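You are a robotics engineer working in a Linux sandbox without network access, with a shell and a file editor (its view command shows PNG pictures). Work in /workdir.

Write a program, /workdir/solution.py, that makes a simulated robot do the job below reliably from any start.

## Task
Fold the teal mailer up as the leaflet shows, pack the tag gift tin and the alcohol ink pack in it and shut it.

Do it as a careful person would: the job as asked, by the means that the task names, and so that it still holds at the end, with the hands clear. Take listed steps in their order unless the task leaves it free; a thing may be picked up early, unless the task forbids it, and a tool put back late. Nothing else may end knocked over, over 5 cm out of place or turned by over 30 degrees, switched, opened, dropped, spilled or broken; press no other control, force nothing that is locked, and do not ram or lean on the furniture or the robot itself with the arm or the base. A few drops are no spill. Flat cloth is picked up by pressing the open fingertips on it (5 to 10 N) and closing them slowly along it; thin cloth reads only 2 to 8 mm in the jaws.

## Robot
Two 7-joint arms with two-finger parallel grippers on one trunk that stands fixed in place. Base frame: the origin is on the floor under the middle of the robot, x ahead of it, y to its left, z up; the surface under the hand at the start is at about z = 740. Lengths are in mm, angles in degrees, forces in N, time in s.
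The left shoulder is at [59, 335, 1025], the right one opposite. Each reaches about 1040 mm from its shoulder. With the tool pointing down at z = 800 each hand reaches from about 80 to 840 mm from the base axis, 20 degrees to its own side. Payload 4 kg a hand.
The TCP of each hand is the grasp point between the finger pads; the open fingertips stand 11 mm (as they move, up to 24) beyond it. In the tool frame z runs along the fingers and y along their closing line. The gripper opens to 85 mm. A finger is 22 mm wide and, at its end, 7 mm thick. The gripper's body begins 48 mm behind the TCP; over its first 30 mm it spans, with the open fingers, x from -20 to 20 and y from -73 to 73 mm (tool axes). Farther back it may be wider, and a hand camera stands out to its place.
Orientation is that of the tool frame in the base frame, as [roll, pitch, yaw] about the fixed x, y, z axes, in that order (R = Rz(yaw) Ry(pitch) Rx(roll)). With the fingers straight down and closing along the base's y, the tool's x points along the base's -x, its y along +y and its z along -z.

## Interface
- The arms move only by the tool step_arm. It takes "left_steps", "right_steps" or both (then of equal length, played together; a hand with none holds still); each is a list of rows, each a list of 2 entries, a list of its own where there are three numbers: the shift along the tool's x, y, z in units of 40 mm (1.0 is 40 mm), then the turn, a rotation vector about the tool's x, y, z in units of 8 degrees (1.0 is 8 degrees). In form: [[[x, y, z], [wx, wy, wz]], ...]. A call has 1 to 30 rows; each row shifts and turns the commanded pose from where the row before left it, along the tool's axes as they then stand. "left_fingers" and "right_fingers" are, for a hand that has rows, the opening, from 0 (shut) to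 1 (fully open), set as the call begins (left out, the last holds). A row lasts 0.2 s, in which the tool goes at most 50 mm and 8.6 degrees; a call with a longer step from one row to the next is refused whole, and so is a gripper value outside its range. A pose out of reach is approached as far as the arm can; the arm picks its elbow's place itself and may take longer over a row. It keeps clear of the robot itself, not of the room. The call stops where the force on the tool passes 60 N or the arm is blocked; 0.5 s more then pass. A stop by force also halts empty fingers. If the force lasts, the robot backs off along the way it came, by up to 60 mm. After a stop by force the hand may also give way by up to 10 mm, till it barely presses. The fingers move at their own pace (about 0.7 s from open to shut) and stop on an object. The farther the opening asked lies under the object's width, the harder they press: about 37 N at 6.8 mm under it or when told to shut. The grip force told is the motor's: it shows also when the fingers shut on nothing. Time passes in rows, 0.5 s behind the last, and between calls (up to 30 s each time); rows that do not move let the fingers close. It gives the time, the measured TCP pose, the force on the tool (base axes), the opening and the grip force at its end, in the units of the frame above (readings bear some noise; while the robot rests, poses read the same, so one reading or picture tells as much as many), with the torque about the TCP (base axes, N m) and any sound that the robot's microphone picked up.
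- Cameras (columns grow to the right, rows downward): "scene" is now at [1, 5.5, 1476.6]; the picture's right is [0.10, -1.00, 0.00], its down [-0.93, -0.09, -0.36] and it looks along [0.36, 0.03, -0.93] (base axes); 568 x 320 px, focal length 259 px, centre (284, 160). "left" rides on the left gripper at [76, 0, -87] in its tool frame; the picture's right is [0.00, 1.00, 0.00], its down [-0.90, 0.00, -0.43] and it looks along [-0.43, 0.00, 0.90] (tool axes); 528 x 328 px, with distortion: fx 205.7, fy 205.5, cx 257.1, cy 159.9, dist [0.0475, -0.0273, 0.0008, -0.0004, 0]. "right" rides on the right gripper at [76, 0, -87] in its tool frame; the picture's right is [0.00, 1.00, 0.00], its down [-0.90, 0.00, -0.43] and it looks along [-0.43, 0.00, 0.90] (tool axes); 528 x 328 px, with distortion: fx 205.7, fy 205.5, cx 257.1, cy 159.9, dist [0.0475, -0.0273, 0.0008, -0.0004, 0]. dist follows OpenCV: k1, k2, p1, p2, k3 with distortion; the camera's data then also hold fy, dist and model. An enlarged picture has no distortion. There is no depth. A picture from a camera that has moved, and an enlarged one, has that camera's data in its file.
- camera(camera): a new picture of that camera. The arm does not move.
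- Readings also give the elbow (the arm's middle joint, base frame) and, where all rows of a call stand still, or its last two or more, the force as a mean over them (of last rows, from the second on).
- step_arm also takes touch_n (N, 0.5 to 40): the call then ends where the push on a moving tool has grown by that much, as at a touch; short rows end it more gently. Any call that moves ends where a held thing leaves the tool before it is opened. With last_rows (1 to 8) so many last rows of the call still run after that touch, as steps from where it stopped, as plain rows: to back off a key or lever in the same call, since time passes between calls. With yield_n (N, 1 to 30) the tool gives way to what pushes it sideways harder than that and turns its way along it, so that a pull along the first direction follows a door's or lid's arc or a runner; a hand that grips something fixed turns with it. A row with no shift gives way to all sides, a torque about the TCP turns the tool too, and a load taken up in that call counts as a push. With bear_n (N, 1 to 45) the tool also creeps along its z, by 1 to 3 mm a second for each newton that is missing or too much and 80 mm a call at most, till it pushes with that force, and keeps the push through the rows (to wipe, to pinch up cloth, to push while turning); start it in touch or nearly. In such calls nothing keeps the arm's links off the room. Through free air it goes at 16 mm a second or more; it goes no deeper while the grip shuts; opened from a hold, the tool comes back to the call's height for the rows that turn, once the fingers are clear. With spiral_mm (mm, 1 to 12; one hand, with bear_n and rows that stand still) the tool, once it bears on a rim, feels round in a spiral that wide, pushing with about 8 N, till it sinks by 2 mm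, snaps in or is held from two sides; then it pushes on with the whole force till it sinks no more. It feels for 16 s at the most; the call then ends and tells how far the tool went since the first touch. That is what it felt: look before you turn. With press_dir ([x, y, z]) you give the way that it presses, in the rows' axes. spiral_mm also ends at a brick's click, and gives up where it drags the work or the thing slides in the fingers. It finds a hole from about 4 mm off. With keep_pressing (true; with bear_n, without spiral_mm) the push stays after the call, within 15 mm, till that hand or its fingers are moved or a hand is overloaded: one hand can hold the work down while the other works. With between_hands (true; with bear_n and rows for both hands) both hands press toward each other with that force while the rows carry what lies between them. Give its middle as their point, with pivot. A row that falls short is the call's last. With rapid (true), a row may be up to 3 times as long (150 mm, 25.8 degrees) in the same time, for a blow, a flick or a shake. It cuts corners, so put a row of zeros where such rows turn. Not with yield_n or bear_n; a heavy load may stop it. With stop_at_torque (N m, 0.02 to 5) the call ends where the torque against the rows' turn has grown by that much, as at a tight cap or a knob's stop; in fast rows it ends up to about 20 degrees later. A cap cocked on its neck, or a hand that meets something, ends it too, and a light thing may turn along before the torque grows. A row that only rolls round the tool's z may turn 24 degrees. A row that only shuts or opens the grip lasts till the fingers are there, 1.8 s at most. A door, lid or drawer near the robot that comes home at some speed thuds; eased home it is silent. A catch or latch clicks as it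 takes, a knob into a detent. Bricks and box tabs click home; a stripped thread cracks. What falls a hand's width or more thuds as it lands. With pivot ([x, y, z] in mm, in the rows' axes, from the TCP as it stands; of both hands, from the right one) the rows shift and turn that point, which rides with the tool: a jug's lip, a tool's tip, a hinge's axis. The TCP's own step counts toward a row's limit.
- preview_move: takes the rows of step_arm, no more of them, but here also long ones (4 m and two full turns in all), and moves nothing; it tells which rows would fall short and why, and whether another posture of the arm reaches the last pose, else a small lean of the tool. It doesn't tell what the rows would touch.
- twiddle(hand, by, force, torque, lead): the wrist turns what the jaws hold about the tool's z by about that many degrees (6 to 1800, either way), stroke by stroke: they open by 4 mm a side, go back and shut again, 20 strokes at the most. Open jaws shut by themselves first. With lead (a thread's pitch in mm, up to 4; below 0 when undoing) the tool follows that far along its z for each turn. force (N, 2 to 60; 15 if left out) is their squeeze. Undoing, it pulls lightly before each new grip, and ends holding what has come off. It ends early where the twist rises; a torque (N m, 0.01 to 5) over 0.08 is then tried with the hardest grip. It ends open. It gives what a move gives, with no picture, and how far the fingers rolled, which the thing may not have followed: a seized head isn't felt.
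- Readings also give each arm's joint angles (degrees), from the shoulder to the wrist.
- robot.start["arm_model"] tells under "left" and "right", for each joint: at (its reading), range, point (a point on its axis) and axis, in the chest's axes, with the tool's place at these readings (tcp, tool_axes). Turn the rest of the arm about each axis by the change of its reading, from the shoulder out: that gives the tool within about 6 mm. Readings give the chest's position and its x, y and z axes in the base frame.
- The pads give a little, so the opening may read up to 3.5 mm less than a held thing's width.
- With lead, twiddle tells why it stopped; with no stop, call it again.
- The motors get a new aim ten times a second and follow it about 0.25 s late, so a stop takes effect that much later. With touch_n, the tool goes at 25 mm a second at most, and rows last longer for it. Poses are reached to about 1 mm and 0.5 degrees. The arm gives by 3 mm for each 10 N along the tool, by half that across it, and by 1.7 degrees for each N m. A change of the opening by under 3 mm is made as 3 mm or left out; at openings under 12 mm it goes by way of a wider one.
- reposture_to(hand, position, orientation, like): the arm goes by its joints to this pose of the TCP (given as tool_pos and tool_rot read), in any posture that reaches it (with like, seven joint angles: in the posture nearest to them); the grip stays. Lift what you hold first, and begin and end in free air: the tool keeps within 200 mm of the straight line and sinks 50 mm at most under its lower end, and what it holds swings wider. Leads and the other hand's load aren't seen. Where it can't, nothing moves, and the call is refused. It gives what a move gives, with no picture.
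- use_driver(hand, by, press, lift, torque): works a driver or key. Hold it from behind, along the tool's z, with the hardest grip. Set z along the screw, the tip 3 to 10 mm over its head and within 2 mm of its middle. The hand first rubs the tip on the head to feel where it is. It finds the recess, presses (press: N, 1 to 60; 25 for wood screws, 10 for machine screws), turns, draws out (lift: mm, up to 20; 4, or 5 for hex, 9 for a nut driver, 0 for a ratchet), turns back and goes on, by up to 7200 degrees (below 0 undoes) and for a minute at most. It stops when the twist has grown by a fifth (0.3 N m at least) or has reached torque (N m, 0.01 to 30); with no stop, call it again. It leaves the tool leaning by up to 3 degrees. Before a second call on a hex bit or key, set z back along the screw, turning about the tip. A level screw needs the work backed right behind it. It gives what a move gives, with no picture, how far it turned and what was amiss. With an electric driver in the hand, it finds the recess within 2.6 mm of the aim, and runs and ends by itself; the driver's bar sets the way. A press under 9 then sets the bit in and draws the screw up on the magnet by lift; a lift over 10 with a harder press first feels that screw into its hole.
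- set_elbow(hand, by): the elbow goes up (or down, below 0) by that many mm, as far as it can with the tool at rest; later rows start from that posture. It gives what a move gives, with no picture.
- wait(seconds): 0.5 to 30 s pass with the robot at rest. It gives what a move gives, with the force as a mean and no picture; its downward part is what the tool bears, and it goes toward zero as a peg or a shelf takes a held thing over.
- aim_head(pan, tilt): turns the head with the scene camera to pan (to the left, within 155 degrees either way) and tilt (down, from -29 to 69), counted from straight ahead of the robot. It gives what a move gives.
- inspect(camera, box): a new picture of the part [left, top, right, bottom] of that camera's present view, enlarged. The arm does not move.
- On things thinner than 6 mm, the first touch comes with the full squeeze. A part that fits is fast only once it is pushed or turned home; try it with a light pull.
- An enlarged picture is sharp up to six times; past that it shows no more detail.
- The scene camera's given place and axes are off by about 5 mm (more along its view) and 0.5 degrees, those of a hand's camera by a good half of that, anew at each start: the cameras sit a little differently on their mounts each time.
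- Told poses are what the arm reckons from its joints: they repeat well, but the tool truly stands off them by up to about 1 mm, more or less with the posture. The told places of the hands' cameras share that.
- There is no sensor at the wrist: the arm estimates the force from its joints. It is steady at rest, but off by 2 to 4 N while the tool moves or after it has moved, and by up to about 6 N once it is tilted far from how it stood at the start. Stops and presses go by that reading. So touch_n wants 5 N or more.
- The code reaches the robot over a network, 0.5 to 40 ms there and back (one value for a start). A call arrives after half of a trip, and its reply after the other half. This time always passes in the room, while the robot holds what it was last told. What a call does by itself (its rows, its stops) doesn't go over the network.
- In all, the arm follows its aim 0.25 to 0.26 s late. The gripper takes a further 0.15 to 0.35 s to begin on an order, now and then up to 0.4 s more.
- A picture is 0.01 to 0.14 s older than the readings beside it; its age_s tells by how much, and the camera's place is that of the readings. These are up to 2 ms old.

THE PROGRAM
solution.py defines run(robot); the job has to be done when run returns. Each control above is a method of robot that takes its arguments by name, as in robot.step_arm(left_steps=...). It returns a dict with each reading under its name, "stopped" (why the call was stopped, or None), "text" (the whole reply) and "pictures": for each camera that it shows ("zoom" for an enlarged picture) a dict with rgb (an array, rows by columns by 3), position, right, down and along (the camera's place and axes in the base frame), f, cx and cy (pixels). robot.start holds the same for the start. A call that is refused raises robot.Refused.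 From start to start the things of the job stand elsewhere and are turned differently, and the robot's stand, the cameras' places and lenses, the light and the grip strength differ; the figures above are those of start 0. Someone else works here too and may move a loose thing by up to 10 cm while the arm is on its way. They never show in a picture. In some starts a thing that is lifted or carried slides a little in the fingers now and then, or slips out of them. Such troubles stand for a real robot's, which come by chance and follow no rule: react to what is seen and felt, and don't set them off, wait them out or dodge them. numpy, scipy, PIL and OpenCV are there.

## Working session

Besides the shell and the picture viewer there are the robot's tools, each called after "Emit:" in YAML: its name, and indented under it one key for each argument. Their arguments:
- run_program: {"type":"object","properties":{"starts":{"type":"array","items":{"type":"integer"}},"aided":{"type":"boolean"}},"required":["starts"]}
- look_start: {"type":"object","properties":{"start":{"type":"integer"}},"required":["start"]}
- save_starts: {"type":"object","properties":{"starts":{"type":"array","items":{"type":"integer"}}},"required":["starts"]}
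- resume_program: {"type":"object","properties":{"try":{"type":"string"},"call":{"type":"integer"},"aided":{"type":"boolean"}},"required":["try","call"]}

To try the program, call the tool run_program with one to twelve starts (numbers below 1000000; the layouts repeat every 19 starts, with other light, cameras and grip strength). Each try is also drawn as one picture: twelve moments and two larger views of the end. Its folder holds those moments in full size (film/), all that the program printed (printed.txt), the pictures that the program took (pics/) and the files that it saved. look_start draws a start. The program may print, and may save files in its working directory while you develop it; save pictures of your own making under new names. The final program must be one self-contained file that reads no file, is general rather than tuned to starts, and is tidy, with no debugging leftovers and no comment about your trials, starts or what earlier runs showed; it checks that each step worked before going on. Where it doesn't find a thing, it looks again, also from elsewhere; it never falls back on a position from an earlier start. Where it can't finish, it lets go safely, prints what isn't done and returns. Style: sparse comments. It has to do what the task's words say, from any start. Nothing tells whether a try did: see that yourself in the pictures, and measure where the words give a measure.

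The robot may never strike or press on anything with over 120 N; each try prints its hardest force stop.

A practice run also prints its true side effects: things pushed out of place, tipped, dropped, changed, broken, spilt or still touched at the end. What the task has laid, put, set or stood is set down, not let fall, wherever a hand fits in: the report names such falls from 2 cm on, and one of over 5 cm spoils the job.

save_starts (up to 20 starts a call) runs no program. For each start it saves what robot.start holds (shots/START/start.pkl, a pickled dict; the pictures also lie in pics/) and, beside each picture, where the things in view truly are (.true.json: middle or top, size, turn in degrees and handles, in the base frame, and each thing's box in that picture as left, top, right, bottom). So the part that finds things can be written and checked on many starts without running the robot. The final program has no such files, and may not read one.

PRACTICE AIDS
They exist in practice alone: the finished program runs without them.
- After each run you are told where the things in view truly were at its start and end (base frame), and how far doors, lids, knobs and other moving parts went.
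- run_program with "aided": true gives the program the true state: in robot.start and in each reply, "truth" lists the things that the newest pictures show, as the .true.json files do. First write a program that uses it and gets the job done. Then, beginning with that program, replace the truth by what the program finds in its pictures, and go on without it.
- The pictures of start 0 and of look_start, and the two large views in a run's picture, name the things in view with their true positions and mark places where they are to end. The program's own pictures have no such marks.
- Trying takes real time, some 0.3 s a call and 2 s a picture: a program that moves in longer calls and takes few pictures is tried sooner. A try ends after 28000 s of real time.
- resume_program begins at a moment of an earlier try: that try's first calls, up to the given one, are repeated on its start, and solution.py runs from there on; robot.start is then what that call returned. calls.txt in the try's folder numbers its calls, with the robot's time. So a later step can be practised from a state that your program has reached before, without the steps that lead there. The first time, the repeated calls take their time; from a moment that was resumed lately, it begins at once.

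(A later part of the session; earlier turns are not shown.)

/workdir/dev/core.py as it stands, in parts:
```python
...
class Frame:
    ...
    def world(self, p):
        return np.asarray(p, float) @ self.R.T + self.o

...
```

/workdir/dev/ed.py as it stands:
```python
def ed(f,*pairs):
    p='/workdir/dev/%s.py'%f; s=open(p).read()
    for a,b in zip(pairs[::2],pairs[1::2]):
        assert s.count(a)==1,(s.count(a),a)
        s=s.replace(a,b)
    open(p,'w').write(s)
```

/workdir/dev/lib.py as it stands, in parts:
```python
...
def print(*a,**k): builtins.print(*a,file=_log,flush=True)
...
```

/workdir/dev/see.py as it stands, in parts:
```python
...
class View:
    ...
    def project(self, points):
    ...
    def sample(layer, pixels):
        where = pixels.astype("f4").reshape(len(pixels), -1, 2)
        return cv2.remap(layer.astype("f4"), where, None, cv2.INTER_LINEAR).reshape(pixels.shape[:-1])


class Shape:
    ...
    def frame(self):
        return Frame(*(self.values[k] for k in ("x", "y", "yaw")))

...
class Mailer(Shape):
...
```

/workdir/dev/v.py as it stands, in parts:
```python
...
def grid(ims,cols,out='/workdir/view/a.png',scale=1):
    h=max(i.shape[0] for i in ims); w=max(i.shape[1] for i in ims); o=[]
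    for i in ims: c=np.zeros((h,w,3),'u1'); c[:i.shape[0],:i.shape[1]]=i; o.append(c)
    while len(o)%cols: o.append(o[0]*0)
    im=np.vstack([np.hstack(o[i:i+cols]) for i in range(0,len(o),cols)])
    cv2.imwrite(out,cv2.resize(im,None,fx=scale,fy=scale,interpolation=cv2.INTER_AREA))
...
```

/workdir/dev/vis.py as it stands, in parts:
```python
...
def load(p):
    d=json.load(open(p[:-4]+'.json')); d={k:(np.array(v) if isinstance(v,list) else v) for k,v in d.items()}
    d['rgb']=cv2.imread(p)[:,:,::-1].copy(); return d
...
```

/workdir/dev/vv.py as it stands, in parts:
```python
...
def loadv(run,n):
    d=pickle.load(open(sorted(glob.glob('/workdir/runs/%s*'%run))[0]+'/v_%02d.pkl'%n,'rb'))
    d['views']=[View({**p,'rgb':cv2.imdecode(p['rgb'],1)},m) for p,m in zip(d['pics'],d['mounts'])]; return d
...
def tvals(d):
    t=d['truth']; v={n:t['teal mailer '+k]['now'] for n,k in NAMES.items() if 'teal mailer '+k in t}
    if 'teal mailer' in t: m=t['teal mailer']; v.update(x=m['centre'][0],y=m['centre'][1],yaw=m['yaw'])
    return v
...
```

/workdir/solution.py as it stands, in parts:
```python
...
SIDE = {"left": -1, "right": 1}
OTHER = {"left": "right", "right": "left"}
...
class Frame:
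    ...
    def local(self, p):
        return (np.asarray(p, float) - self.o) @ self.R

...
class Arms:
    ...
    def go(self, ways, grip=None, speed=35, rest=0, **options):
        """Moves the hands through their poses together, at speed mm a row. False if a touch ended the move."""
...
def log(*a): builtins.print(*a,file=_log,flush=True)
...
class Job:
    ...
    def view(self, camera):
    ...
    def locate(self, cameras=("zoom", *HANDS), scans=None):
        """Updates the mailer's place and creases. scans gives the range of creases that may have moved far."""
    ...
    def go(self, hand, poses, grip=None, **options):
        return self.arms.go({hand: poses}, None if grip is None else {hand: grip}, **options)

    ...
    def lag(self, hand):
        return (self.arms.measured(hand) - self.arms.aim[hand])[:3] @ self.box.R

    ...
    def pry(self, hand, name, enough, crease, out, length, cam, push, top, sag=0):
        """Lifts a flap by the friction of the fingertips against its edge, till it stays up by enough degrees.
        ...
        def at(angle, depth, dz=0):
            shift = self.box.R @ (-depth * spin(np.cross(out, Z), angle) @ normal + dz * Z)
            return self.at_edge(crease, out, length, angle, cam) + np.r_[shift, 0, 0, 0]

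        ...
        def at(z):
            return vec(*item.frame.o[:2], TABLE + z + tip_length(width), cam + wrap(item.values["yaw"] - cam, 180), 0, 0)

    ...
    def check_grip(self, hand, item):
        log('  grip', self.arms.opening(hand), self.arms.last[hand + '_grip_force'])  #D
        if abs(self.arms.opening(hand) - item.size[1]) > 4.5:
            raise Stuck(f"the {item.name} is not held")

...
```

```bash
cd /workdir; cat > /tmp/t.py <<'EOF'
import sys; sys.argv=sys.argv[:1]
exec(open('/workdir/dev/vv.py').read())
ims=[]
for run,n in (('082_start11',32),('082_start17',34)):
    d=loadv(run,n); M=Mailer(); M.values.update(d['values']); T=Mailer(); T.values.update(tvals(d))
    for v in d['views']:
        g=np.mgrid[150:260:.2,-70:70:.2,2:3][...,0].transpose(2,1,0)
        px=v.project(M.frame.world(g)); im=np.dstack([v.sample(v.picture['rgb'][...,k],px) for k in (2,1,0)]).astype('u1').copy()
        for a in range(-60,61,10): cv2.line(im,(0,(a+70)*5),(20,(a+70)*5),(0,0,255),1); cv2.putText(im,str(a),(22,(a+70)*5+4),0,.45,(0,0,255)); cv2.line(im,(470,(a+70)*5),(550,(a+70)*5),(0,0,255),1)
        cv2.line(im,(int((234.5-150)*5),0),(int((234.5-150)*5),700),(0,0,255),1)
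        ims.append(im)
grid(ims,4,scale=.75)
EOF
python3 /tmp/t.py
```

```text
(no output)
```

View /workdir/view/a.png

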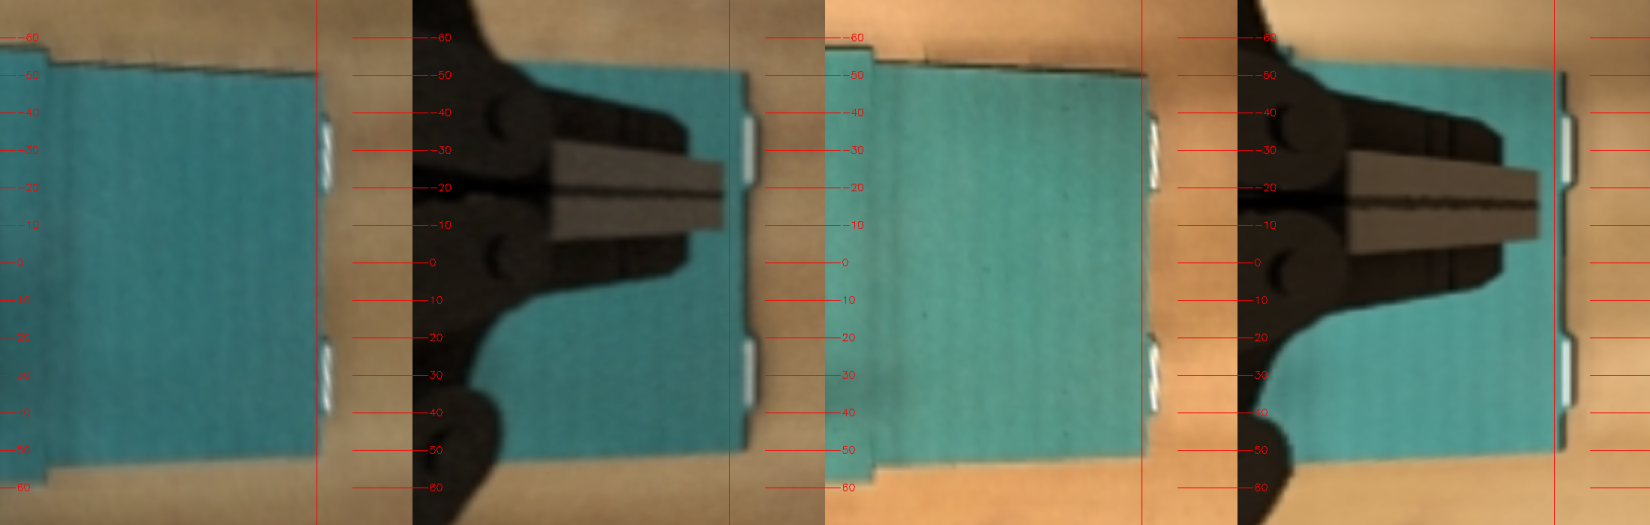

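```bash
cd /workdir; head -12 runs/082_start14/log.txt | cut -c1-200; head -8 runs/082_start11/log.txt | cut -c1-200; python3 - <<'EOF'
import pickle,numpy as np
np.set_printoptions(precision=0,suppress=True,linewidth=200)
for r in ('082_start14','082_start11'):
    f=open('/workdir/runs/%s/rec.pkl'%r,'rb')
    for k in range(4):
        d=pickle.load(f)
        for h in d['paths']: print(r,k,h,'t=%.1f'%d['t'],len(d['paths'][h]),d['paths'][h][0],d['paths'][h][-1],np.array(d['q0'][h]),np.array(d['q1'][h]),np.array(d['el'][h]))
EOF
```

```text
== finding the blank t=0.0
  ELBOW t=3.8 right [ 238.9 -510.1 1360. ]
   J right [-43  38 -86  98  38  82 131] el [ 239 -510 1360]
  reposture 3.9 s
   J right [ -4  14 -16  98   4  69 167] el [ 157 -342 1434]
  V1 t=12 q0.97 (500 -70 -169.2) err -1 1 -0.2
  mounts [-0.9 -0.3 -3.9  0.2  0.1  0.1] [-4.   3.1  3.2  0.1 -0.1  0.1] [ 1.1 -0.5 -1.3 -0.  -0.2  0. ]
  table 256.0 744.0 [-608.  720.] places [450.   0.] [420.   0. 740.] [470.   0. 740.]
== clearing the table t=12.3
  V2 t=16 q0.98 (500 -70 -169.2) err -1 1 -0.2
  room for alcohol ink pack 38.70446
  room for tag gift tin 0.0
== finding the blank t=0.0
  ELBOW t=4.4 left [ 215.1  479.  1386. ]
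  V1 t=10 q0.97 (473 105 -60.8) err -2 0 0.2
  mounts [ 0.5  0.8  1.7  0.1  0.1 -0.1] [-1.6 -0.8  2.1 -0.3 -0.2 -0.1] [-0.1  1.2 -1.8  0.3  0.   0. ]
  table 252.0 772.0 [-556.  720.] places [450.   0.] [420.   0. 740.] [470.   0. 740.]
== clearing the table t=9.8
  V2 t=13 q0.95 (473 105 -60.8) err -2 0 0.2
  room for alcohol ink pack 0.0
082_start14 0 left t=0.0 5 [ 432.  158. 1062. -180.   -0.    0.] [ 440.  270. 1010. -180.    0.    0.] [-10.  20. -49.  86.  16.  81. 140.] [-27.  19. -48.  98.  14.  70. 156.] [ 172.  397. 1425.]
082_start14 0 right t=0.0 5 [ 465. -283. 1012. -180.   -0.    0.] [ 440. -270. 1010. -180.    0.    0.] [-41.  40. -84.  93.  40.  84. 133.] [-43.  38. -86.  98.  38.  82. 131.] [ 239. -510. 1360.]
082_start14 1 left t=7.7 2 [ 440.  270. 1010. -180.    0.    0.] [ 440.  270. 1010. -180.    0.    0.] [-27.  19. -48.  98.  15.  70. 156.] [-27.  19. -48.  98.  15.  70. 156.] [ 172.  396. 1425.]
082_start14 1 right t=7.7 2 [ 440. -270. 1010. -180.    0.    0.] [ 440. -270. 1010. -180.    0.    0.] [ -4.  14. -16.  98.   4.  69. 167.] [ -4.  14. -16.  98.   4.  69. 167.] [ 157. -342. 1434.]
082_start14 2 left t=8.4 3 [ 440.  270. 1010. -180.    0.    0.] [ 440.  270. 1010. -180.    0.    0.] [-27.  19. -48.  98.  15.  70. 156.] [-27.  19. -48.  98.  15.  70. 156.] [ 172.  396. 1425.]
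082_start14 2 right t=8.4 3 [ 440. -270. 1010. -180.    0.    0.] [ 440. -270. 1010. -180.    0.    0.] [ -4.  14. -16.  98.   4.  69. 167.] [ -4.  14. -16.  98.   4.  69. 167.] [ 157. -342. 1434.]
082_start14 3 left t=9.4 13 [ 440.  270. 1010. -180.    0.    0.] [ 440.  270. 1010.  -90.    0.    0.] [-27.  19. -48.  98.  15.  70. 156.] [-14.  15. -29.  98.   8.  69.  73.] [ 162.  361. 1432.]
082_start14 3 right t=9.4 13 [ 440. -270. 1010. -180.    0.    0.] [ 440. -270. 1010. -270.    0.    0.] [ -4.  14. -16.  98.   4.  69. 167.] [ 6. 13. -3. 99.  1. 68. 80.] [ 154. -325. 1435.]
082_start11 0 left t=0.0 6 [ 538.  322.  988. -180.   -0.    0.] [ 440.  270. 1010. -180.    0.    0.] [-36.  43. -70.  83.  40.  82. 146.] [-41.  32. -77.  97.  32.  77. 138.] [ 215.  479. 1386.]
082_start11 0 right t=0.0 6 [ 450.  -95. 1030. -180.    0.   -0.] [ 440. -270. 1010. -180.    0.    0.] [ 11.  24. -30.  83.  12.  77. 138.] [-13.  15. -28.  98.   7.  69. 164.] [ 161. -360. 1432.]
082_start11 1 left t=4.4 2 [ 440.  270. 1010. -180.    0.    0.] [ 440.  270. 1010. -180.    0.    0.] [-41.  32. -77.  97.  32.  77. 138.] [-41.  32. -77.  97.  32.  77. 138.] [ 215.  479. 1386.]
082_start11 1 right t=4.4 2 [ 440. -270. 1010. -180.    0.    0.] [ 440. -270. 1010. -180.    0.    0.] [-13.  15. -28.  98.   7.  69. 164.] [-13.  15. -28.  98.   7.  69. 164.] [ 160. -360. 1433.]
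082_start11 2 left t=5.8 3 [ 440.  270. 1010. -180.    0.    0.] [ 440.  270. 1010. -180.    0.    0.] [-41.  32. -77.  97.  32.  77. 138.] [-41.  32. -77.  97.  32.  77. 138.] [ 215.  479. 1386.]
082_start11 2 right t=5.8 3 [ 440. -270. 1010. -180.    0.    0.] [ 440. -270. 1010. -180.    0.    0.] [-13.  15. -28.  98.   7.  69. 164.] [-13.  15. -28.  98.   7.  69. 164.] [ 160. -360. 1433.]
082_start11 3 left t=6.9 13 [ 440.  270. 1010. -180.    0.    0.] [ 440.  270. 1010.  -90.    0.    0.] [-41.  32. -77.  97.  32.  77. 138.] [-29.  20. -51.  98.  16.  71.  64.] [ 177.  404. 1422.]
082_start11 3 right t=6.9 13 [ 440. -270. 1010. -180.    0.    0.] [ 440. -270. 1010. -270.    0.    0.] [-13.  15. -28.  98.   7.  69. 164.] [ -2.  14. -13.  98.   3.  69.  78.] [ 157. -338. 1434.]
```

```bash
cd /workdir; cat > /tmp/e.py <<'EOF'
import sys; sys.path.insert(0,'dev')
from ed import ed
ed('job','''            self.go(hand, [at(0, -8, 25), at(0, -5, 5)])
            self.go(hand, at(0, -5, -2), speed=3)
            dz = self.lag(hand)[2] - 2
            self.go(hand, [at(0, -5, dz - 3), at(0, push - 1, dz - 3)], speed=3)
''','''            self.go(hand, [at(0, -10, 25), at(0, -7, 5)])
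            self.go(hand, at(0, -7, -2), speed=3)
            dz = self.lag(hand)[2] - 2
            self.go(hand, [at(0, -7, dz - 3), at(0, push - 1, dz - 3)], speed=3)
''',
'''        self.pry(hand, name, 12, crease, s * X, 68.8, cam, 7, 54)
''','''        self.pry(hand, name, 12, crease * (1, 0, 1), s * X, 68.8, cam, 7, 54)
''',
'''        area = 4 * view.sample(view.pink if item is self.tin else view.pale, view.project(mouth)).sum()
        log('  contains', item.name, round(area / item.size[0] / item.size[1], 2))  #D
        return area > item.size[0] * item.size[1] / 4
''','''        area = 4 * view.sample(view.pale, view.project(mouth)).sum()
        log('  contains', item.name, round(area))  #D
        return area > (1000 if item is self.ink else 4400)
''',
'''        beside = at(88, self.box.local(item.frame.o)[0], -40)
''','''        beside = at(88, SIDE[hand] * max(abs(self.box.local(item.frame.o)[0]), 230), -35)
''',
'''        self.go(hand, beside, speed=25)
        for _ in range(4):
            before = self.box
            self.go(hand, at(88, v=-40), speed=25)
            self.locate(("zoom", OTHER[hand]))
            self.check_grip(hand, item)
            if np.linalg.norm(self.box.o - before.o) < 15:
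                self.go(hand, at(85), speed=25)
                if self.go(hand, at(floor + 10), speed=20, touch_n=9):
                    break
                self.go(hand, at(85), speed=15)
        else:
            self.go(hand, [at(88, v=-40), beside], speed=25)
''','''        self.go(hand, [beside, at(88, SIDE[hand] * 100, -25), at(85)], speed=25)
        for _ in range(4):
            self.locate(("zoom", OTHER[hand]))
            self.check_grip(hand, item)
            self.go(hand, at(85), speed=25)
            if self.go(hand, at(floor + 10), speed=20, touch_n=9):
                break
            self.go(hand, at(85), speed=15)
        else:
            self.go(hand, [at(88, v=-25), beside], speed=25)
''')
EOF
python3 /tmp/e.py; dev/mk final; python3 -m pyflakes solution.py 2>/dev/null; grep -n "log(\|#D\|begin(" solution.py; wc solution.py
```

```text
249:        yellow, red = np.log((r + g) / (2 * b)), np.log(r / g)
259:        self.green, self.brightness = g - r, np.log(r)
438:                options.append((abs(np.log(share / 1.3)), *GRID[patch].mean(0)[:2]))
 1161  6910 56963 solution.py
```

Emit:
run_program:
  starts: [106,107,108,109,110,111,112,113,114,115]

```text
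start 106: the program ran to its end; ended at 709 s after 440 calls; force stops 0; side effects: none; picture: runs/083_start106/film.png
truly, at the start (base frame, mm): teal mailer middle [475.0, 105.0, 741.0], turned -61.0 degrees; tag gift tin middle [412.0, 453.0, 748.0], turned -84.0 degrees; teal mailer inside top [479.0, 107.0, 743.0], turned -61.0 degrees; alcohol ink pack middle [415.0, -292.0, 754.0], turned 117.0 degrees; teal mailer right front ear middle [453.0, -39.0, 741.0], turned to -0.0 degrees (shut 90.0, open 0.0); teal mailer right outer wall middle [538.0, -7.0, 741.0], turned to -0.0 degrees (shut 90.0, open 0.0); teal mailer right wall top middle [556.0, -40.0, 741.0], turned to 0.0 degrees (shut 90.0, open 0.0); teal mailer right inner wall middle [574.0, -72.0, 741.0], turned to 0.0 degrees (shut 90.0, open 0.0); teal mailer front wall middle [396.0, 61.0, 741.0], turned to 0.0 degrees (shut 90.0, open 0.0); teal mailer right back ear middle [610.0, 48.0, 741.0], turned to 0.0 degrees (shut 90.0, open 0.0); teal mailer left inner wall middle [376.0, 282.0, 741.0], turned to 0.0 degrees (shut 90.0, open 0.0); teal mailer left wall top middle [394.0, 250.0, 741.0], turned to 0.0 degrees (shut 90.0, open 0.0); teal mailer left back ear middle [497.0, 249.0, 741.0], turned to 0.0 degrees (shut 90.0, open 0.0); teal mailer left outer wall middle [413.0, 217.0, 741.0], turned to -0.0 degrees (shut 90.0, open 0.0); teal mailer back wall middle [555.0, 149.0, 741.0], turned to -0.0 degrees (shut 90.0, open 0.0); teal mailer left lid wing middle [580.0, 287.0, 741.0], turned to 0.0 degrees (shut 90.0, open 0.0)
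truly, at the end (base frame, mm): teal mailer middle [480.0, 6.0, 741.0], turned -91.0 degrees; teal mailer left wall top middle [481.0, 97.0, 811.0], turned to 84.9 degrees (shut 90.0, open 0.0); teal mailer right wall top middle [479.0, -84.0, 811.0], turned to 86.0 degrees (shut 90.0, open 0.0); teal mailer left outer wall middle [481.0, 100.0, 776.0], turned to 89.6 degrees (shut 90.0, open 0.0); teal mailer left lid wing middle [483.0, 89.0, 783.0], turned to 88.6 degrees (shut 90.0, open 0.0); teal mailer left inner wall middle [481.0, 93.0, 777.0], turned to 95.0 degrees (shut 90.0, open 0.0); teal mailer right outer wall middle [479.0, -87.0, 776.0], turned to 89.6 degrees (shut 90.0, open 0.0); teal mailer right front ear middle [447.0, -83.0, 775.0], turned to 89.5 degrees (shut 90.0, open 0.0); teal mailer right lid wing middle [481.0, -76.0, 783.0], turned to 88.7 degrees (shut 90.0, open 0.0); teal mailer right inner wall middle [479.0, -80.0, 777.0], turned to 93.9 degrees (shut 90.0, open 0.0); teal mailer lid middle [481.0, 6.0, 809.0], turned to 91.5 degrees (shut 90.0, open 0.0); teal mailer tuck flap middle [427.0, 7.0, 776.0], turned to 88.1 degrees (shut 90.0, open 0.0); teal mailer front wall middle [423.0, 7.0, 776.0], turned to 89.8 degrees (shut 90.0, open 0.0); teal mailer back wall middle [536.0, 5.0, 776.0], turned to 90.3 degrees (shut 90.0, open 0.0)
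truly, parts that move: teal mailer right front ear turns from 90 (shut) to 0 (open) degrees: -0 at the start, -38.6 to 147.9 on the way, 89.5 at the end; teal mailer right outer wall turns from 90 (shut) to 0 (open) degrees: -0 at the start, -2.2 to 90.4 on the way, 89.6 at the end; teal mailer right wall top turns from 90 (shut) to 0 (open) degrees: 0 at the start, -0.4 to 89.1 on the way, 86 at the end; teal mailer right inner wall turns from 90 (shut) to 0 (open) degrees: 0 at the start, 0 to 154.3 on the way, 93.9 at the end; teal mailer front wall turns from 90 (shut) to 0 (open) degrees: 0 at the start, 0 to 149.6 on the way, 89.8 at the end; teal mailer right back ear turns from 90 (shut) to 0 (open) degrees: 0 at the start, -31.4 to 144.9 on the way, 89.5 at the end; teal mailer left inner wall turns from 90 (shut) to 0 (open) degrees: 0 at the start, 0 to 154.4 on the way, 95 at the end; teal mailer left wall top turns from 90 (shut) to 0 (open) degrees: 0 at the start, -0.6 to 89.2 on the way, 84.9 at the end

start 107: the program ran to its end; ended at 784 s after 501 calls; force stops 0; side effects: none; picture: runs/083_start107/film.png
truly, at the start (base frame, mm): teal mailer middle [391.0, 36.0, 741.0], turned -118.0 degrees; tag gift tin middle [443.0, 396.0, 748.0], turned 112.0 degrees; teal mailer inside top [395.0, 34.0, 743.0], turned -118.0 degrees; alcohol ink pack middle [393.0, -314.0, 754.0], turned 53.0 degrees; teal mailer left inner wall middle [488.0, 215.0, 741.0], turned to 0.0 degrees (shut 90.0, open 0.0); teal mailer left wall top middle [470.0, 182.0, 741.0], turned to 0.0 degrees (shut 90.0, open 0.0); teal mailer left outer wall middle [452.0, 149.0, 741.0], turned to -0.0 degrees (shut 90.0, open 0.0); teal mailer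 right back ear middle [416.0, -108.0, 741.0], turned to 0.0 degrees (shut 90.0, open 0.0); teal mailer right lid wing middle [499.0, -144.0, 741.0], turned to 0.0 degrees (shut 90.0, open 0.0); teal mailer left front ear middle [367.0, 180.0, 741.0], turned to -0.0 degrees (shut 90.0, open 0.0); teal mailer left back ear middle [525.0, 95.0, 741.0], turned to 0.0 degrees (shut 90.0, open 0.0); teal mailer right outer wall middle [331.0, -76.0, 741.0], turned to -0.0 degrees (shut 90.0, open 0.0); teal mailer right wall top middle [313.0, -110.0, 741.0], turned to 0.0 degrees (shut 90.0, open 0.0); teal mailer back wall middle [472.0, -7.0, 741.0], turned to -0.0 degrees (shut 90.0, open 0.0); teal mailer right inner wall middle [295.0, -142.0, 741.0], turned to 0.0 degrees (shut 90.0, open 0.0); teal mailer lid middle [550.0, -49.0, 741.0], turned to -0.0 degrees (shut 90.0, open 0.0)
truly, at the end (base frame, mm): teal mailer middle [467.0, 4.0, 741.0], turned -91.0 degrees; teal mailer left wall top middle [468.0, 94.0, 811.0], turned to 84.9 degrees (shut 90.0, open 0.0); teal mailer right wall top middle [466.0, -86.0, 811.0], turned to 86.2 degrees (shut 90.0, open 0.0); teal mailer left outer wall middle [468.0, 98.0, 776.0], turned to 89.7 degrees (shut 90.0, open 0.0); teal mailer left lid wing middle [470.0, 87.0, 783.0], turned to 88.1 degrees (shut 90.0, open 0.0); teal mailer right outer wall middle [466.0, -89.0, 776.0], turned to 89.7 degrees (shut 90.0, open 0.0); teal mailer left inner wall middle [468.0, 91.0, 777.0], turned to 95.5 degrees (shut 90.0, open 0.0); teal mailer right lid wing middle [468.0, -79.0, 783.0], turned to 88.1 degrees (shut 90.0, open 0.0); teal mailer right inner wall middle [466.0, -83.0, 777.0], turned to 94.2 degrees (shut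 90.0, open 0.0); teal mailer lid middle [467.0, 4.0, 808.0], turned to 91.5 degrees (shut 90.0, open 0.0); teal mailer front wall middle [410.0, 5.0, 776.0], turned to 89.6 degrees (shut 90.0, open 0.0); teal mailer tuck flap middle [413.0, 5.0, 775.0], turned to 88.1 degrees (shut 90.0, open 0.0); teal mailer back wall middle [523.0, 3.0, 776.0], turned to 90.7 degrees (shut 90.0, open 0.0)
truly, parts that move: teal mailer left inner wall turns from 90 (shut) to 0 (open) degrees: 0 at the start, 0 to 154.3 on the way, 95.5 at the end; teal mailer left wall top turns from 90 (shut) to 0 (open) degrees: 0 at the start, -0.7 to 89.4 on the way, 84.9 at the end; teal mailer left outer wall turns from 90 (shut) to 0 (open) degrees: -0 at the start, -1.9 to 90.5 on the way, 89.7 at the end; teal mailer right back ear turns from 90 (shut) to 0 (open) degrees: 0 at the start, -35.6 to 144.6 on the way, 89.5 at the end; teal mailer right lid wing turns from 90 (shut) to 0 (open) degrees: 0 at the start, 0 to 93.6 on the way, 88.1 at the end; teal mailer left front ear turns from 90 (shut) to 0 (open) degrees: -0 at the start, -37 to 148.1 on the way, 89.5 at the end; teal mailer left back ear turns from 90 (shut) to 0 (open) degrees: 0 at the start, -35.6 to 144.3 on the way, 89.5 at the end; teal mailer right outer wall turns from 90 (shut) to 0 (open) degrees: -0 at the start, -0.5 to 90.4 on the way, 89.7 at the end

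start 108: the program ran to its end; ended at 772 s after 492 calls; force stops 0; side effects: none; picture: runs/083_start108/film.png
truly, at the start (base frame, mm): teal mailer middle [523.0, 114.0, 741.0], turned -58.0 degrees; tag gift tin middle [503.0, 381.0, 748.0], turned -147.0 degrees; teal mailer inside top [527.0, 116.0, 743.0], turned -58.0 degrees; alcohol ink pack middle [549.0, -365.0, 754.0], turned 62.0 degrees; teal mailer left outer wall middle [455.0, 222.0, 741.0], turned to -0.0 degrees (shut 90.0, open 0.0); teal mailer left wall top middle [434.0, 254.0, 741.0], turned to 0.0 degrees (shut 90.0, open 0.0); teal mailer left back ear middle [537.0, 259.0, 741.0], turned to 0.0 degrees (shut 90.0, open 0.0); teal mailer left inner wall middle [415.0, 285.0, 741.0], turned to 0.0 degrees (shut 90.0, open 0.0); teal mailer left front ear middle [386.0, 163.0, 741.0], turned to -0.0 degrees (shut 90.0, open 0.0); teal mailer back wall middle [600.0, 162.0, 741.0], turned to -0.0 degrees (shut 90.0, open 0.0); teal mailer left lid wing middle [618.0, 301.0, 741.0], turned to 0.0 degrees (shut 90.0, open 0.0); teal mailer right front ear middle [509.0, -32.0, 741.0], turned to -0.0 degrees (shut 90.0, open 0.0); teal mailer front wall middle [447.0, 65.0, 741.0], turned to 0.0 degrees (shut 90.0, open 0.0); teal mailer right inner wall middle [632.0, -58.0, 741.0], turned to 0.0 degrees (shut 90.0, open 0.0); teal mailer right wall top middle [612.0, -27.0, 741.0], turned to 0.0 degrees (shut 90.0, open 0.0); teal mailer lid middle [676.0, 210.0, 741.0], turned to -0.0 degrees (shut 90.0, open 0.0)
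truly, at the end (base frame, mm): teal mailer middle [479.0, 5.0, 741.0], turned -90.0 degrees; teal mailer left wall top middle [480.0, 95.0, 811.0], turned to 84.7 degrees (shut 90.0, open 0.0); teal mailer right wall top middle [479.0, -85.0, 811.0], turned to 85.9 degrees (shut 90.0, open 0.0); teal mailer left outer wall middle [480.0, 98.0, 776.0], turned to 89.6 degrees (shut 90.0, open 0.0); teal mailer left front ear middle [448.0, 95.0, 775.0], turned to 89.5 degrees (shut 90.0, open 0.0); teal mailer left lid wing middle [482.0, 87.0, 783.0], turned to 88.7 degrees (shut 90.0, open 0.0); teal mailer left inner wall middle [480.0, 92.0, 777.0], turned to 95.1 degrees (shut 90.0, open 0.0); teal mailer right outer wall middle [479.0, -89.0, 776.0], turned to 89.6 degrees (shut 90.0, open 0.0); teal mailer right lid wing middle [481.0, -78.0, 783.0], turned to 88.4 degrees (shut 90.0, open 0.0); teal mailer right inner wall middle [479.0, -82.0, 777.0], turned to 94.2 degrees (shut 90.0, open 0.0); teal mailer lid middle [481.0, 5.0, 809.0], turned to 91.5 degrees (shut 90.0, open 0.0); teal mailer tuck flap middle [426.0, 5.0, 776.0], turned to 88.1 degrees (shut 90.0, open 0.0); teal mailer front wall middle [423.0, 5.0, 776.0], turned to 89.7 degrees (shut 90.0, open 0.0); teal mailer back wall middle [536.0, 5.0, 776.0], turned to 90.3 degrees (shut 90.0, open 0.0)
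truly, parts that move: teal mailer left outer wall turns from 90 (shut) to 0 (open) degrees: -0 at the start, -2.1 to 90.5 on the way, 89.6 at the end; teal mailer left wall top turns from 90 (shut) to 0 (open) degrees: 0 at the start, -0.6 to 89.1 on the way, 84.7 at the end; teal mailer left back ear turns from 90 (shut) to 0 (open) degrees: 0 at the start, -30.1 to 144.9 on the way, 89.5 at the end; teal mailer left inner wall turns from 90 (shut) to 0 (open) degrees: 0 at the start, 0 to 154.3 on the way, 95.1 at the end; teal mailer left front ear turns from 90 (shut) to 0 (open) degrees: -0 at the start, -44.9 to 147.6 on the way, 89.5 at the end; teal mailer back wall turns from 90 (shut) to 0 (open) degrees: -0 at the start, -0 to 148.8 on the way, 90.3 at the end; teal mailer left lid wing turns from 90 (shut) to 0 (open) degrees: 0 at the start, 0 to 96 on the way, 88.7 at the end; teal mailer right front ear turns from 90 (shut) to 0 (open) degrees: -0 at the start, -44.9 to 148.2 on the way, 89.5 at the end

start 109: the program ran to its end; ended at 957 s after 591 calls; force stops 0; side effects: none; picture: runs/083_start109/film.png
truly, at the start (base frame, mm): teal mailer middle [501.0, -71.0, 742.0], turned -169.0 degrees; tag gift tin middle [496.0, 270.0, 748.0], turned -32.0 degrees; teal mailer inside top [501.0, -75.0, 743.0], turned -169.0 degrees; alcohol ink pack middle [393.0, -383.0, 754.0], turned -28.0 degrees; teal mailer left front ear middle [597.0, 38.0, 742.0], turned to -0.0 degrees (shut 90.0, open 0.0); teal mailer front wall middle [484.0, 18.0, 742.0], turned to -0.0 degrees (shut 90.0, open 0.0); teal mailer tuck flap middle [549.0, -333.0, 742.0], turned to 0.0 degrees (shut 90.0, open 0.0); teal mailer lid middle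 [534.0, -248.0, 741.0], turned to 0.0 degrees (shut 90.0, open 0.0); teal mailer right lid wing middle [428.0, -268.0, 741.0], turned to 0.0 degrees (shut 90.0, open 0.0); teal mailer right front ear middle [371.0, -4.0, 742.0], turned to -0.0 degrees (shut 90.0, open 0.0); teal mailer left lid wing middle [639.0, -228.0, 742.0], turned to 0.0 degrees (shut 90.0, open 0.0); teal mailer left outer wall middle [626.0, -47.0, 742.0], turned to 0.0 degrees (shut 90.0, open 0.0); teal mailer left wall top middle [664.0, -41.0, 742.0], turned to 0.0 degrees (shut 90.0, open 0.0); teal mailer back wall middle [517.0, -160.0, 742.0], turned to -0.0 degrees (shut 90.0, open 0.0); mailer leaflet middle [847.0, 101.0, 873.0], turned -93.0 degrees; teal mailer left inner wall middle [700.0, -34.0, 742.0], turned to 0.0 degrees (shut 90.0, open 0.0)
truly, at the end (base frame, mm): teal mailer middle [488.0, 5.0, 741.0], turned -83.0 degrees; teal mailer left wall top middle [477.0, 94.0, 811.0], turned to 84.8 degrees (shut 90.0, open 0.0); teal mailer right wall top middle [500.0, -84.0, 811.0], turned to 86.3 degrees (shut 90.0, open 0.0); teal mailer left outer wall middle [476.0, 98.0, 776.0], turned to 89.6 degrees (shut 90.0, open 0.0); teal mailer left lid wing middle [480.0, 87.0, 783.0], turned to 88.8 degrees (shut 90.0, open 0.0); teal mailer left inner wall middle [477.0, 91.0, 777.0], turned to 94.9 degrees (shut 90.0, open 0.0); teal mailer left front ear middle [446.0, 90.0, 775.0], turned to 89.5 degrees (shut 90.0, open 0.0); teal mailer right outer wall middle [500.0, -88.0, 776.0], turned to 89.6 degrees (shut 90.0, open 0.0); teal mailer right lid wing middle [501.0, -77.0, 783.0], turned to 88.8 degrees (shut 90.0, open 0.0); teal mailer right inner wall middle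 [500.0, -81.0, 777.0], turned to 93.4 degrees (shut 90.0, open 0.0); teal mailer lid middle [489.0, 5.0, 809.0], turned to 91.5 degrees (shut 90.0, open 0.0); teal mailer front wall middle [432.0, -2.0, 776.0], turned to 89.8 degrees (shut 90.0, open 0.0); teal mailer tuck flap middle [435.0, -2.0, 776.0], turned to 88.1 degrees (shut 90.0, open 0.0); teal mailer back wall middle [544.0, 12.0, 776.0], turned to 90.6 degrees (shut 90.0, open 0.0)
truly, parts that move: teal mailer left front ear turns from 90 (shut) to 0 (open) degrees: -0 at the start, -49.2 to 147.8 on the way, 89.5 at the end; teal mailer front wall turns from 90 (shut) to 0 (open) degrees: -0 at the start, -0 to 152.4 on the way, 89.8 at the end; teal mailer tuck flap turns from 90 (shut) to 0 (open) degrees: 0 at the start, 0 to 110.5 on the way, 88.1 at the end; teal mailer lid turns from 90 (shut) to 0 (open) degrees: 0 at the start, -7.3 to 91.5 on the way, 91.5 at the end; teal mailer right lid wing turns from 90 (shut) to 0 (open) degrees: 0 at the start, -0.1 to 95.3 on the way, 88.8 at the end; teal mailer right front ear turns from 90 (shut) to 0 (open) degrees: -0 at the start, -49.2 to 147.9 on the way, 89.5 at the end; teal mailer left lid wing turns from 90 (shut) to 0 (open) degrees: 0 at the start, 0 to 94.1 on the way, 88.8 at the end; teal mailer left outer wall turns from 90 (shut) to 0 (open) degrees: 0 at the start, -3.3 to 90.5 on the way, 89.6 at the end

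start 110: the program ran to its end; ended at 803 s after 515 calls; force stops 0; side effects: none; picture: runs/083_start110/film.png
truly, at the start (base frame, mm): teal mailer middle [580.0, 78.0, 741.0], turned 150.0 degrees; tag gift tin middle [503.0, 342.0, 748.0], turned 158.0 degrees; teal mailer inside top [578.0, 74.0, 743.0], turned 150.0 degrees; alcohol ink pack middle [488.0, -371.0, 754.0], turned 67.0 degrees; teal mailer tuck flap middle [447.0, -153.0, 741.0], turned to -0.0 degrees (shut 90.0, open 0.0); teal mailer right front ear middle [525.0, 213.0, 741.0], turned to -0.0 degrees (shut 90.0, open 0.0); teal mailer left lid wing middle [583.0, -132.0, 741.0], turned to 0.0 degrees (shut 90.0, open 0.0); teal mailer lid middle [490.0, -79.0, 741.0], turned to -0.0 degrees (shut 90.0, open 0.0); teal mailer right wall top middle [436.0, 161.0, 741.0], turned to 0.0 degrees (shut 90.0, open 0.0); teal mailer right inner wall middle [404.0, 179.0, 741.0], turned to 0.0 degrees (shut 90.0, open 0.0); teal mailer right outer wall middle [469.0, 142.0, 741.0], turned to -0.0 degrees (shut 90.0, open 0.0); teal mailer front wall middle [625.0, 156.0, 741.0], turned to 0.0 degrees (shut 90.0, open 0.0); teal mailer left back ear middle [635.0, -57.0, 741.0], turned to 0.0 degrees (shut 90.0, open 0.0); teal mailer back wall middle [534.0, -1.0, 741.0], turned to -0.0 degrees (shut 90.0, open 0.0); teal mailer right lid wing middle [397.0, -25.0, 741.0], turned to 0.0 degrees (shut 90.0, open 0.0); teal mailer right back ear middle [435.0, 58.0, 741.0], turned to 0.0 degrees (shut 90.0, open 0.0)
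truly, at the end (base frame, mm): teal mailer middle [481.0, 4.0, 741.0], turned -88.0 degrees; teal mailer left wall top middle [478.0, 94.0, 811.0], turned to 84.9 degrees (shut 90.0, open 0.0); teal mailer right wall top middle [485.0, -86.0, 811.0], turned to 85.8 degrees (shut 90.0, open 0.0); teal mailer left outer wall middle [478.0, 97.0, 776.0], turned to 89.7 degrees (shut 90.0, open 0.0); teal mailer left lid wing middle [480.0, 87.0, 783.0], turned to 88.4 degrees (shut 90.0, open 0.0); teal mailer left inner wall middle [478.0, 91.0, 777.0], turned to 95.2 degrees (shut 90.0, open 0.0); teal mailer right outer wall middle [485.0, -89.0, 776.0], turned to 89.6 degrees (shut 90.0, open 0.0); teal mailer right lid wing middle [487.0, -78.0, 783.0], turned to 88.6 degrees (shut 90.0, open 0.0); teal mailer right inner wall middle [485.0, -83.0, 777.0], turned to 94.1 degrees (shut 90.0, open 0.0); teal mailer lid middle [483.0, 4.0, 809.0], turned to 91.5 degrees (shut 90.0, open 0.0); teal mailer tuck flap middle [428.0, 2.0, 776.0], turned to 88.1 degrees (shut 90.0, open 0.0); teal mailer front wall middle [425.0, 2.0, 776.0], turned to 90.0 degrees (shut 90.0, open 0.0); teal mailer back wall middle [538.0, 6.0, 776.0], turned to 90.3 degrees (shut 90.0, open 0.0)
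truly, parts that move: teal mailer tuck flap turns from 90 (shut) to 0 (open) degrees: -0 at the start, -0 to 105.8 on the way, 88.1 at the end; teal mailer right front ear turns from 90 (shut) to 0 (open) degrees: -0 at the start, -45.7 to 147.8 on the way, 89.5 at the end; teal mailer left lid wing turns from 90 (shut) to 0 (open) degrees: 0 at the start, -1.3 to 93.3 on the way, 88.4 at the end; teal mailer lid turns from 90 (shut) to 0 (open) degrees: -0 at the start, -8.9 to 91.5 on the way, 91.5 at the end; teal mailer right wall top turns from 90 (shut) to 0 (open) degrees: 0 at the start, -0.4 to 88.9 on the way, 85.8 at the end; teal mailer right inner wall turns from 90 (shut) to 0 (open) degrees: 0 at the start, 0 to 154.3 on the way, 94.1 at the end; teal mailer right outer wall turns from 90 (shut) to 0 (open) degrees: -0 at the start, -0.8 to 90.4 on the way, 89.6 at the end; teal mailer front wall turns from 90 (shut) to 0 (open) degrees: 0 at the start, 0 to 151.4 on the way, 90 at the end

start 111: the program ran to its end; ended at 815 s after 517 calls; force stops 0; side effects: none; picture: runs/083_start111/film.png
truly, at the start (base frame, mm): teal mailer middle [515.0, 68.0, 741.0], turned -135.0 degrees; tag gift tin middle [531.0, 330.0, 748.0], turned 116.0 degrees; teal mailer inside top [518.0, 65.0, 743.0], turned -135.0 degrees; alcohol ink pack middle [556.0, -318.0, 754.0], turned 101.0 degrees; teal mailer left front ear middle [532.0, 213.0, 741.0], turned to -0.0 degrees (shut 90.0, open 0.0); teal mailer right lid wing middle [567.0, -135.0, 741.0], turned to 0.0 degrees (shut 90.0, open 0.0); teal mailer left inner wall middle [658.0, 213.0, 741.0], turned to 0.0 degrees (shut 90.0, open 0.0); teal mailer left wall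 top middle [632.0, 186.0, 741.0], turned to 0.0 degrees (shut 90.0, open 0.0); teal mailer right back ear middle [498.0, -77.0, 741.0], turned to 0.0 degrees (shut 90.0, open 0.0); teal mailer left outer wall middle [605.0, 159.0, 741.0], turned to -0.0 degrees (shut 90.0, open 0.0); teal mailer front wall middle [451.0, 132.0, 741.0], turned to 0.0 degrees (shut 90.0, open 0.0); teal mailer right inner wall middle [372.0, -76.0, 741.0], turned to 0.0 degrees (shut 90.0, open 0.0); teal mailer right wall top middle [398.0, -50.0, 741.0], turned to 0.0 degrees (shut 90.0, open 0.0); teal mailer right outer wall middle [425.0, -23.0, 741.0], turned to -0.0 degrees (shut 90.0, open 0.0); teal mailer lid middle [643.0, -59.0, 741.0], turned to -0.0 degrees (shut 90.0, open 0.0); teal mailer tuck flap middle [704.0, -119.0, 741.0], turned to -0.0 degrees (shut 90.0, open 0.0)
truly, at the end (base frame, mm): teal mailer right wall top middle [481.0, -93.0, 811.0], turned to 85.7 degrees (shut 90.0, open 0.0); teal mailer left wall top middle [481.0, 88.0, 811.0], turned to 84.5 degrees (shut 90.0, open 0.0); teal mailer right outer wall middle [481.0, -96.0, 776.0], turned to 89.7 degrees (shut 90.0, open 0.0); teal mailer right lid wing middle [483.0, -85.0, 783.0], turned to 88.3 degrees (shut 90.0, open 0.0); teal mailer right inner wall middle [481.0, -89.0, 777.0], turned to 94.5 degrees (shut 90.0, open 0.0); teal mailer left outer wall middle [481.0, 91.0, 776.0], turned to 89.7 degrees (shut 90.0, open 0.0); teal mailer left front ear middle [450.0, 88.0, 775.0], turned to 89.5 degrees (shut 90.0, open 0.0); teal mailer left lid wing middle [483.0, 80.0, 783.0], turned to 88.1 degrees (shut 90.0, open 0.0); teal mailer left inner wall middle [481.0, 84.0, 777.0],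 turned to 95.8 degrees (shut 90.0, open 0.0); teal mailer lid middle [482.0, -3.0, 809.0], turned to 91.5 degrees (shut 90.0, open 0.0); teal mailer tuck flap middle [428.0, -3.0, 776.0], turned to 88.1 degrees (shut 90.0, open 0.0); teal mailer front wall middle [425.0, -3.0, 776.0], turned to 89.9 degrees (shut 90.0, open 0.0); teal mailer back wall middle [537.0, -2.0, 776.0], turned to 90.5 degrees (shut 90.0, open 0.0)
truly, parts that move: teal mailer left front ear turns from 90 (shut) to 0 (open) degrees: -0 at the start, -42 to 147.5 on the way, 89.5 at the end; teal mailer right lid wing turns from 90 (shut) to 0 (open) degrees: 0 at the start, 0 to 96 on the way, 88.3 at the end; teal mailer left inner wall turns from 90 (shut) to 0 (open) degrees: 0 at the start, 0 to 154.3 on the way, 95.8 at the end; teal mailer left wall top turns from 90 (shut) to 0 (open) degrees: 0 at the start, -0.6 to 89.3 on the way, 84.5 at the end; teal mailer right back ear turns from 90 (shut) to 0 (open) degrees: 0 at the start, -31.5 to 144.5 on the way, 89.5 at the end; teal mailer left outer wall turns from 90 (shut) to 0 (open) degrees: -0 at the start, -2.3 to 90.5 on the way, 89.7 at the end; teal mailer front wall turns from 90 (shut) to 0 (open) degrees: 0 at the start, 0 to 150.5 on the way, 89.9 at the end; teal mailer right inner wall turns from 90 (shut) to 0 (open) degrees: 0 at the start, 0 to 154.3 on the way, 94.5 at the end

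start 112: the program ran to its end; ended at 822 s after 511 calls; force stops 0; side effects: none; picture: runs/083_start112/film.png
truly, at the start (base frame, mm): teal mailer middle [477.0, -61.0, 741.0], turned -166.0 degrees; tag gift tin middle [439.0, 183.0, 748.0], turned 88.0 degrees; teal mailer inside top [478.0, -65.0, 743.0], turned -166.0 degrees; alcohol ink pack middle [472.0, -430.0, 754.0], turned 8.0 degrees; teal mailer left front ear middle [567.0, 53.0, 741.0], turned to -0.0 degrees (shut 90.0, open 0.0); teal mailer front wall middle [455.0, 27.0, 741.0], turned to 0.0 degrees (shut 90.0, open 0.0); teal mailer tuck flap middle [541.0, -320.0, 741.0], turned to -0.0 degrees (shut 90.0, open 0.0); teal mailer left outer wall middle [601.0, -31.0, 741.0], turned to -0.0 degrees (shut 90.0, open 0.0); teal mailer right lid wing middle [416.0, -262.0, 741.0], turned to 0.0 degrees (shut 90.0, open 0.0); teal mailer left wall top middle [638.0, -22.0, 741.0], turned to 0.0 degrees (shut 90.0, open 0.0); teal mailer lid middle [520.0, -237.0, 741.0], turned to -0.0 degrees (shut 90.0, open 0.0); teal mailer left inner wall middle [674.0, -13.0, 741.0], turned to 0.0 degrees (shut 90.0, open 0.0); teal mailer right front ear middle [344.0, -2.0, 741.0], turned to -0.0 degrees (shut 90.0, open 0.0); teal mailer left lid wing middle [625.0, -211.0, 741.0], turned to 0.0 degrees (shut 90.0, open 0.0); teal mailer left back ear middle [610.0, -121.0, 741.0], turned to 0.0 degrees (shut 90.0, open 0.0); teal mailer right back ear middle [387.0, -176.0, 741.0], turned to 0.0 degrees (shut 90.0, open 0.0)
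truly, at the end (base frame, mm): teal mailer middle [452.0, 1.0, 741.0], turned -88.0 degrees; teal mailer right wall top middle [456.0, -89.0, 811.0], turned to 86.4 degrees (shut 90.0, open 0.0); teal mailer left wall top middle [448.0, 91.0, 811.0], turned to 85.1 degrees (shut 90.0, open 0.0); teal mailer right outer wall middle [456.0, -93.0, 776.0], turned to 89.6 degrees (shut 90.0, open 0.0); teal mailer left outer wall middle [448.0, 94.0, 776.0], turned to 89.6 degrees (shut 90.0, open 0.0); teal mailer right lid wing middle [457.0, -82.0, 783.0], turned to 88.8 degrees (shut 90.0, open 0.0); teal mailer left lid wing middle [450.0, 83.0, 783.0], turned to 88.6 degrees (shut 90.0, open 0.0); teal mailer right inner wall middle [455.0, -86.0, 777.0], turned to 93.3 degrees (shut 90.0, open 0.0); teal mailer left inner wall middle [448.0, 87.0, 777.0], turned to 94.8 degrees (shut 90.0, open 0.0); teal mailer lid middle [453.0, 1.0, 809.0], turned to 91.5 degrees (shut 90.0, open 0.0); teal mailer tuck flap middle [398.0, -1.0, 775.0], turned to 88.1 degrees (shut 90.0, open 0.0); teal mailer front wall middle [395.0, -2.0, 776.0], turned to 89.8 degrees (shut 90.0, open 0.0); teal mailer back wall middle [508.0, 3.0, 776.0], turned to 90.6 degrees (shut 90.0, open 0.0); mailer leaflet middle [778.0, -193.0, 873.0], turned -108.0 degrees
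truly, parts that move: teal mailer left front ear turns from 90 (shut) to 0 (open) degrees: -0 at the start, -38.7 to 148.1 on the way, 89.5 at the end; teal mailer front wall turns from 90 (shut) to 0 (open) degrees: 0 at the start, 0 to 149.7 on the way, 89.8 at the end; teal mailer tuck flap turns from 90 (shut) to 0 (open) degrees: -0 at the start, -0.2 to 106.3 on the way, 88.1 at the end; teal mailer left outer wall turns from 90 (shut) to 0 (open) degrees: -0 at the start, -2.6 to 90.5 on the way, 89.6 at the end; teal mailer right lid wing turns from 90 (shut) to 0 (open) degrees: 0 at the start, 0 to 96.2 on the way, 88.8 at the end; teal mailer left wall top turns from 90 (shut) to 0 (open) degrees: 0 at the start, -0.6 to 89.6 on the way, 85.1 at the end; teal mailer lid turns from 90 (shut) to 0 (open) degrees: -0 at the start, -8.2 to 91.5 on the way, 91.5 at the end; teal mailer left inner wall turns from 90 (shut) to 0 (open) degrees: 0 at the start, 0 to 154.3 on the way, 94.8 at the end

start 113: the program ran to its end; ended at 755 s after 470 calls; force stops 0; side effects: none; picture: runs/083_start113/film.png
truly, at the start (base frame, mm): teal mailer middle [422.0, -121.0, 741.0], turned -68.0 degrees; tag gift tin middle [517.0, 280.0, 748.0], turned -142.0 degrees; teal mailer inside top [426.0, -119.0, 743.0], turned -68.0 degrees; alcohol ink pack middle [481.0, -449.0, 754.0], turned -75.0 degrees; teal mailer left back ear middle [462.0, 20.0, 741.0], turned to 0.0 degrees (shut 90.0, open 0.0); teal mailer left lid wing middle [549.0, 47.0, 741.0], turned to 0.0 degrees (shut 90.0, open 0.0); teal mailer left outer wall middle [374.0, -2.0, 741.0], turned to -0.0 degrees (shut 90.0, open 0.0); teal mailer left wall top middle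 [360.0, 33.0, 741.0], turned to 0.0 degrees (shut 90.0, open 0.0); teal mailer left inner wall middle [346.0, 68.0, 741.0], turned to 0.0 degrees (shut 90.0, open 0.0); teal mailer back wall middle [506.0, -86.0, 741.0], turned to -0.0 degrees (shut 90.0, open 0.0); teal mailer right inner wall middle [498.0, -309.0, 741.0], turned to 0.0 degrees (shut 90.0, open 0.0); teal mailer lid middle [589.0, -53.0, 741.0], turned to -0.0 degrees (shut 90.0, open 0.0); teal mailer right wall top middle [484.0, -274.0, 741.0], turned to 0.0 degrees (shut 90.0, open 0.0); teal mailer left front ear middle [296.0, -48.0, 741.0], turned to -0.0 degrees (shut 90.0, open 0.0); teal mailer right outer wall middle [470.0, -239.0, 741.0], turned to -0.0 degrees (shut 90.0, open 0.0); teal mailer right front ear middle [382.0, -261.0, 741.0], turned to -0.0 degrees (shut 90.0, open 0.0)
truly, at the end (base frame, mm): teal mailer middle [477.0, 0.0, 741.0], turned -92.0 degrees; teal mailer right wall top middle [474.0, -90.0, 811.0], turned to 86.6 degrees (shut 90.0, open 0.0); teal mailer left wall top middle [479.0, 90.0, 811.0], turned to 84.4 degrees (shut 90.0, open 0.0); teal mailer right outer wall middle [474.0, -94.0, 776.0], turned to 89.6 degrees (shut 90.0, open 0.0); teal mailer right lid wing middle [477.0, -83.0, 783.0], turned to 88.9 degrees (shut 90.0, open 0.0); teal mailer right front ear middle [443.0, -90.0, 775.0], turned to 89.5 degrees (shut 90.0, open 0.0); teal mailer left outer wall middle [479.0, 93.0, 776.0], turned to 89.7 degrees (shut 90.0, open 0.0); teal mailer left front ear middle [448.0, 91.0, 775.0], turned to 89.5 degrees (shut 90.0, open 0.0); teal mailer right inner wall middle [475.0, -87.0, 777.0], turned to 93.0 degrees (shut 90.0, open 0.0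); teal mailer left lid wing middle [481.0, 82.0, 783.0], turned to 88.5 degrees (shut 90.0, open 0.0); teal mailer left inner wall middle [479.0, 86.0, 777.0], turned to 95.6 degrees (shut 90.0, open 0.0); teal mailer lid middle [478.0, 0.0, 809.0], turned to 91.5 degrees (shut 90.0, open 0.0); teal mailer tuck flap middle [423.0, 1.0, 776.0], turned to 88.1 degrees (shut 90.0, open 0.0); teal mailer front wall middle [420.0, 1.0, 776.0], turned to 89.9 degrees (shut 90.0, open 0.0); teal mailer back wall middle [533.0, -2.0, 776.0], turned to 90.5 degrees (shut 90.0, open 0.0)
truly, parts that move: teal mailer left back ear turns from 90 (shut) to 0 (open) degrees: 0 at the start, -42.5 to 144.4 on the way, 89.5 at the end; teal mailer left lid wing turns from 90 (shut) to 0 (open) degrees: 0 at the start, -0.2 to 92.8 on the way, 88.5 at the end; teal mailer left outer wall turns from 90 (shut) to 0 (open) degrees: -0 at the start, -1.9 to 90.5 on the way, 89.7 at the end; teal mailer left wall top turns from 90 (shut) to 0 (open) degrees: 0 at the start, -0.7 to 89.1 on the way, 84.4 at the end; teal mailer left inner wall turns from 90 (shut) to 0 (open) degrees: 0 at the start, 0 to 154.3 on the way, 95.6 at the end; teal mailer back wall turns from 90 (shut) to 0 (open) degrees: -0 at the start, -0 to 151.8 on the way, 90.5 at the end; teal mailer right inner wall turns from 90 (shut) to 0 (open) degrees: 0 at the start, 0 to 154.3 on the way, 93 at the end; teal mailer lid turns from 90 (shut) to 0 (open) degrees: -0 at the start, -8.1 to 91.5 on the way, 91.5 at the end

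start 114: the program ran to its end; ended at 786 s after 502 calls; force stops 0; side effects: none; picture: runs/083_start114/film.png
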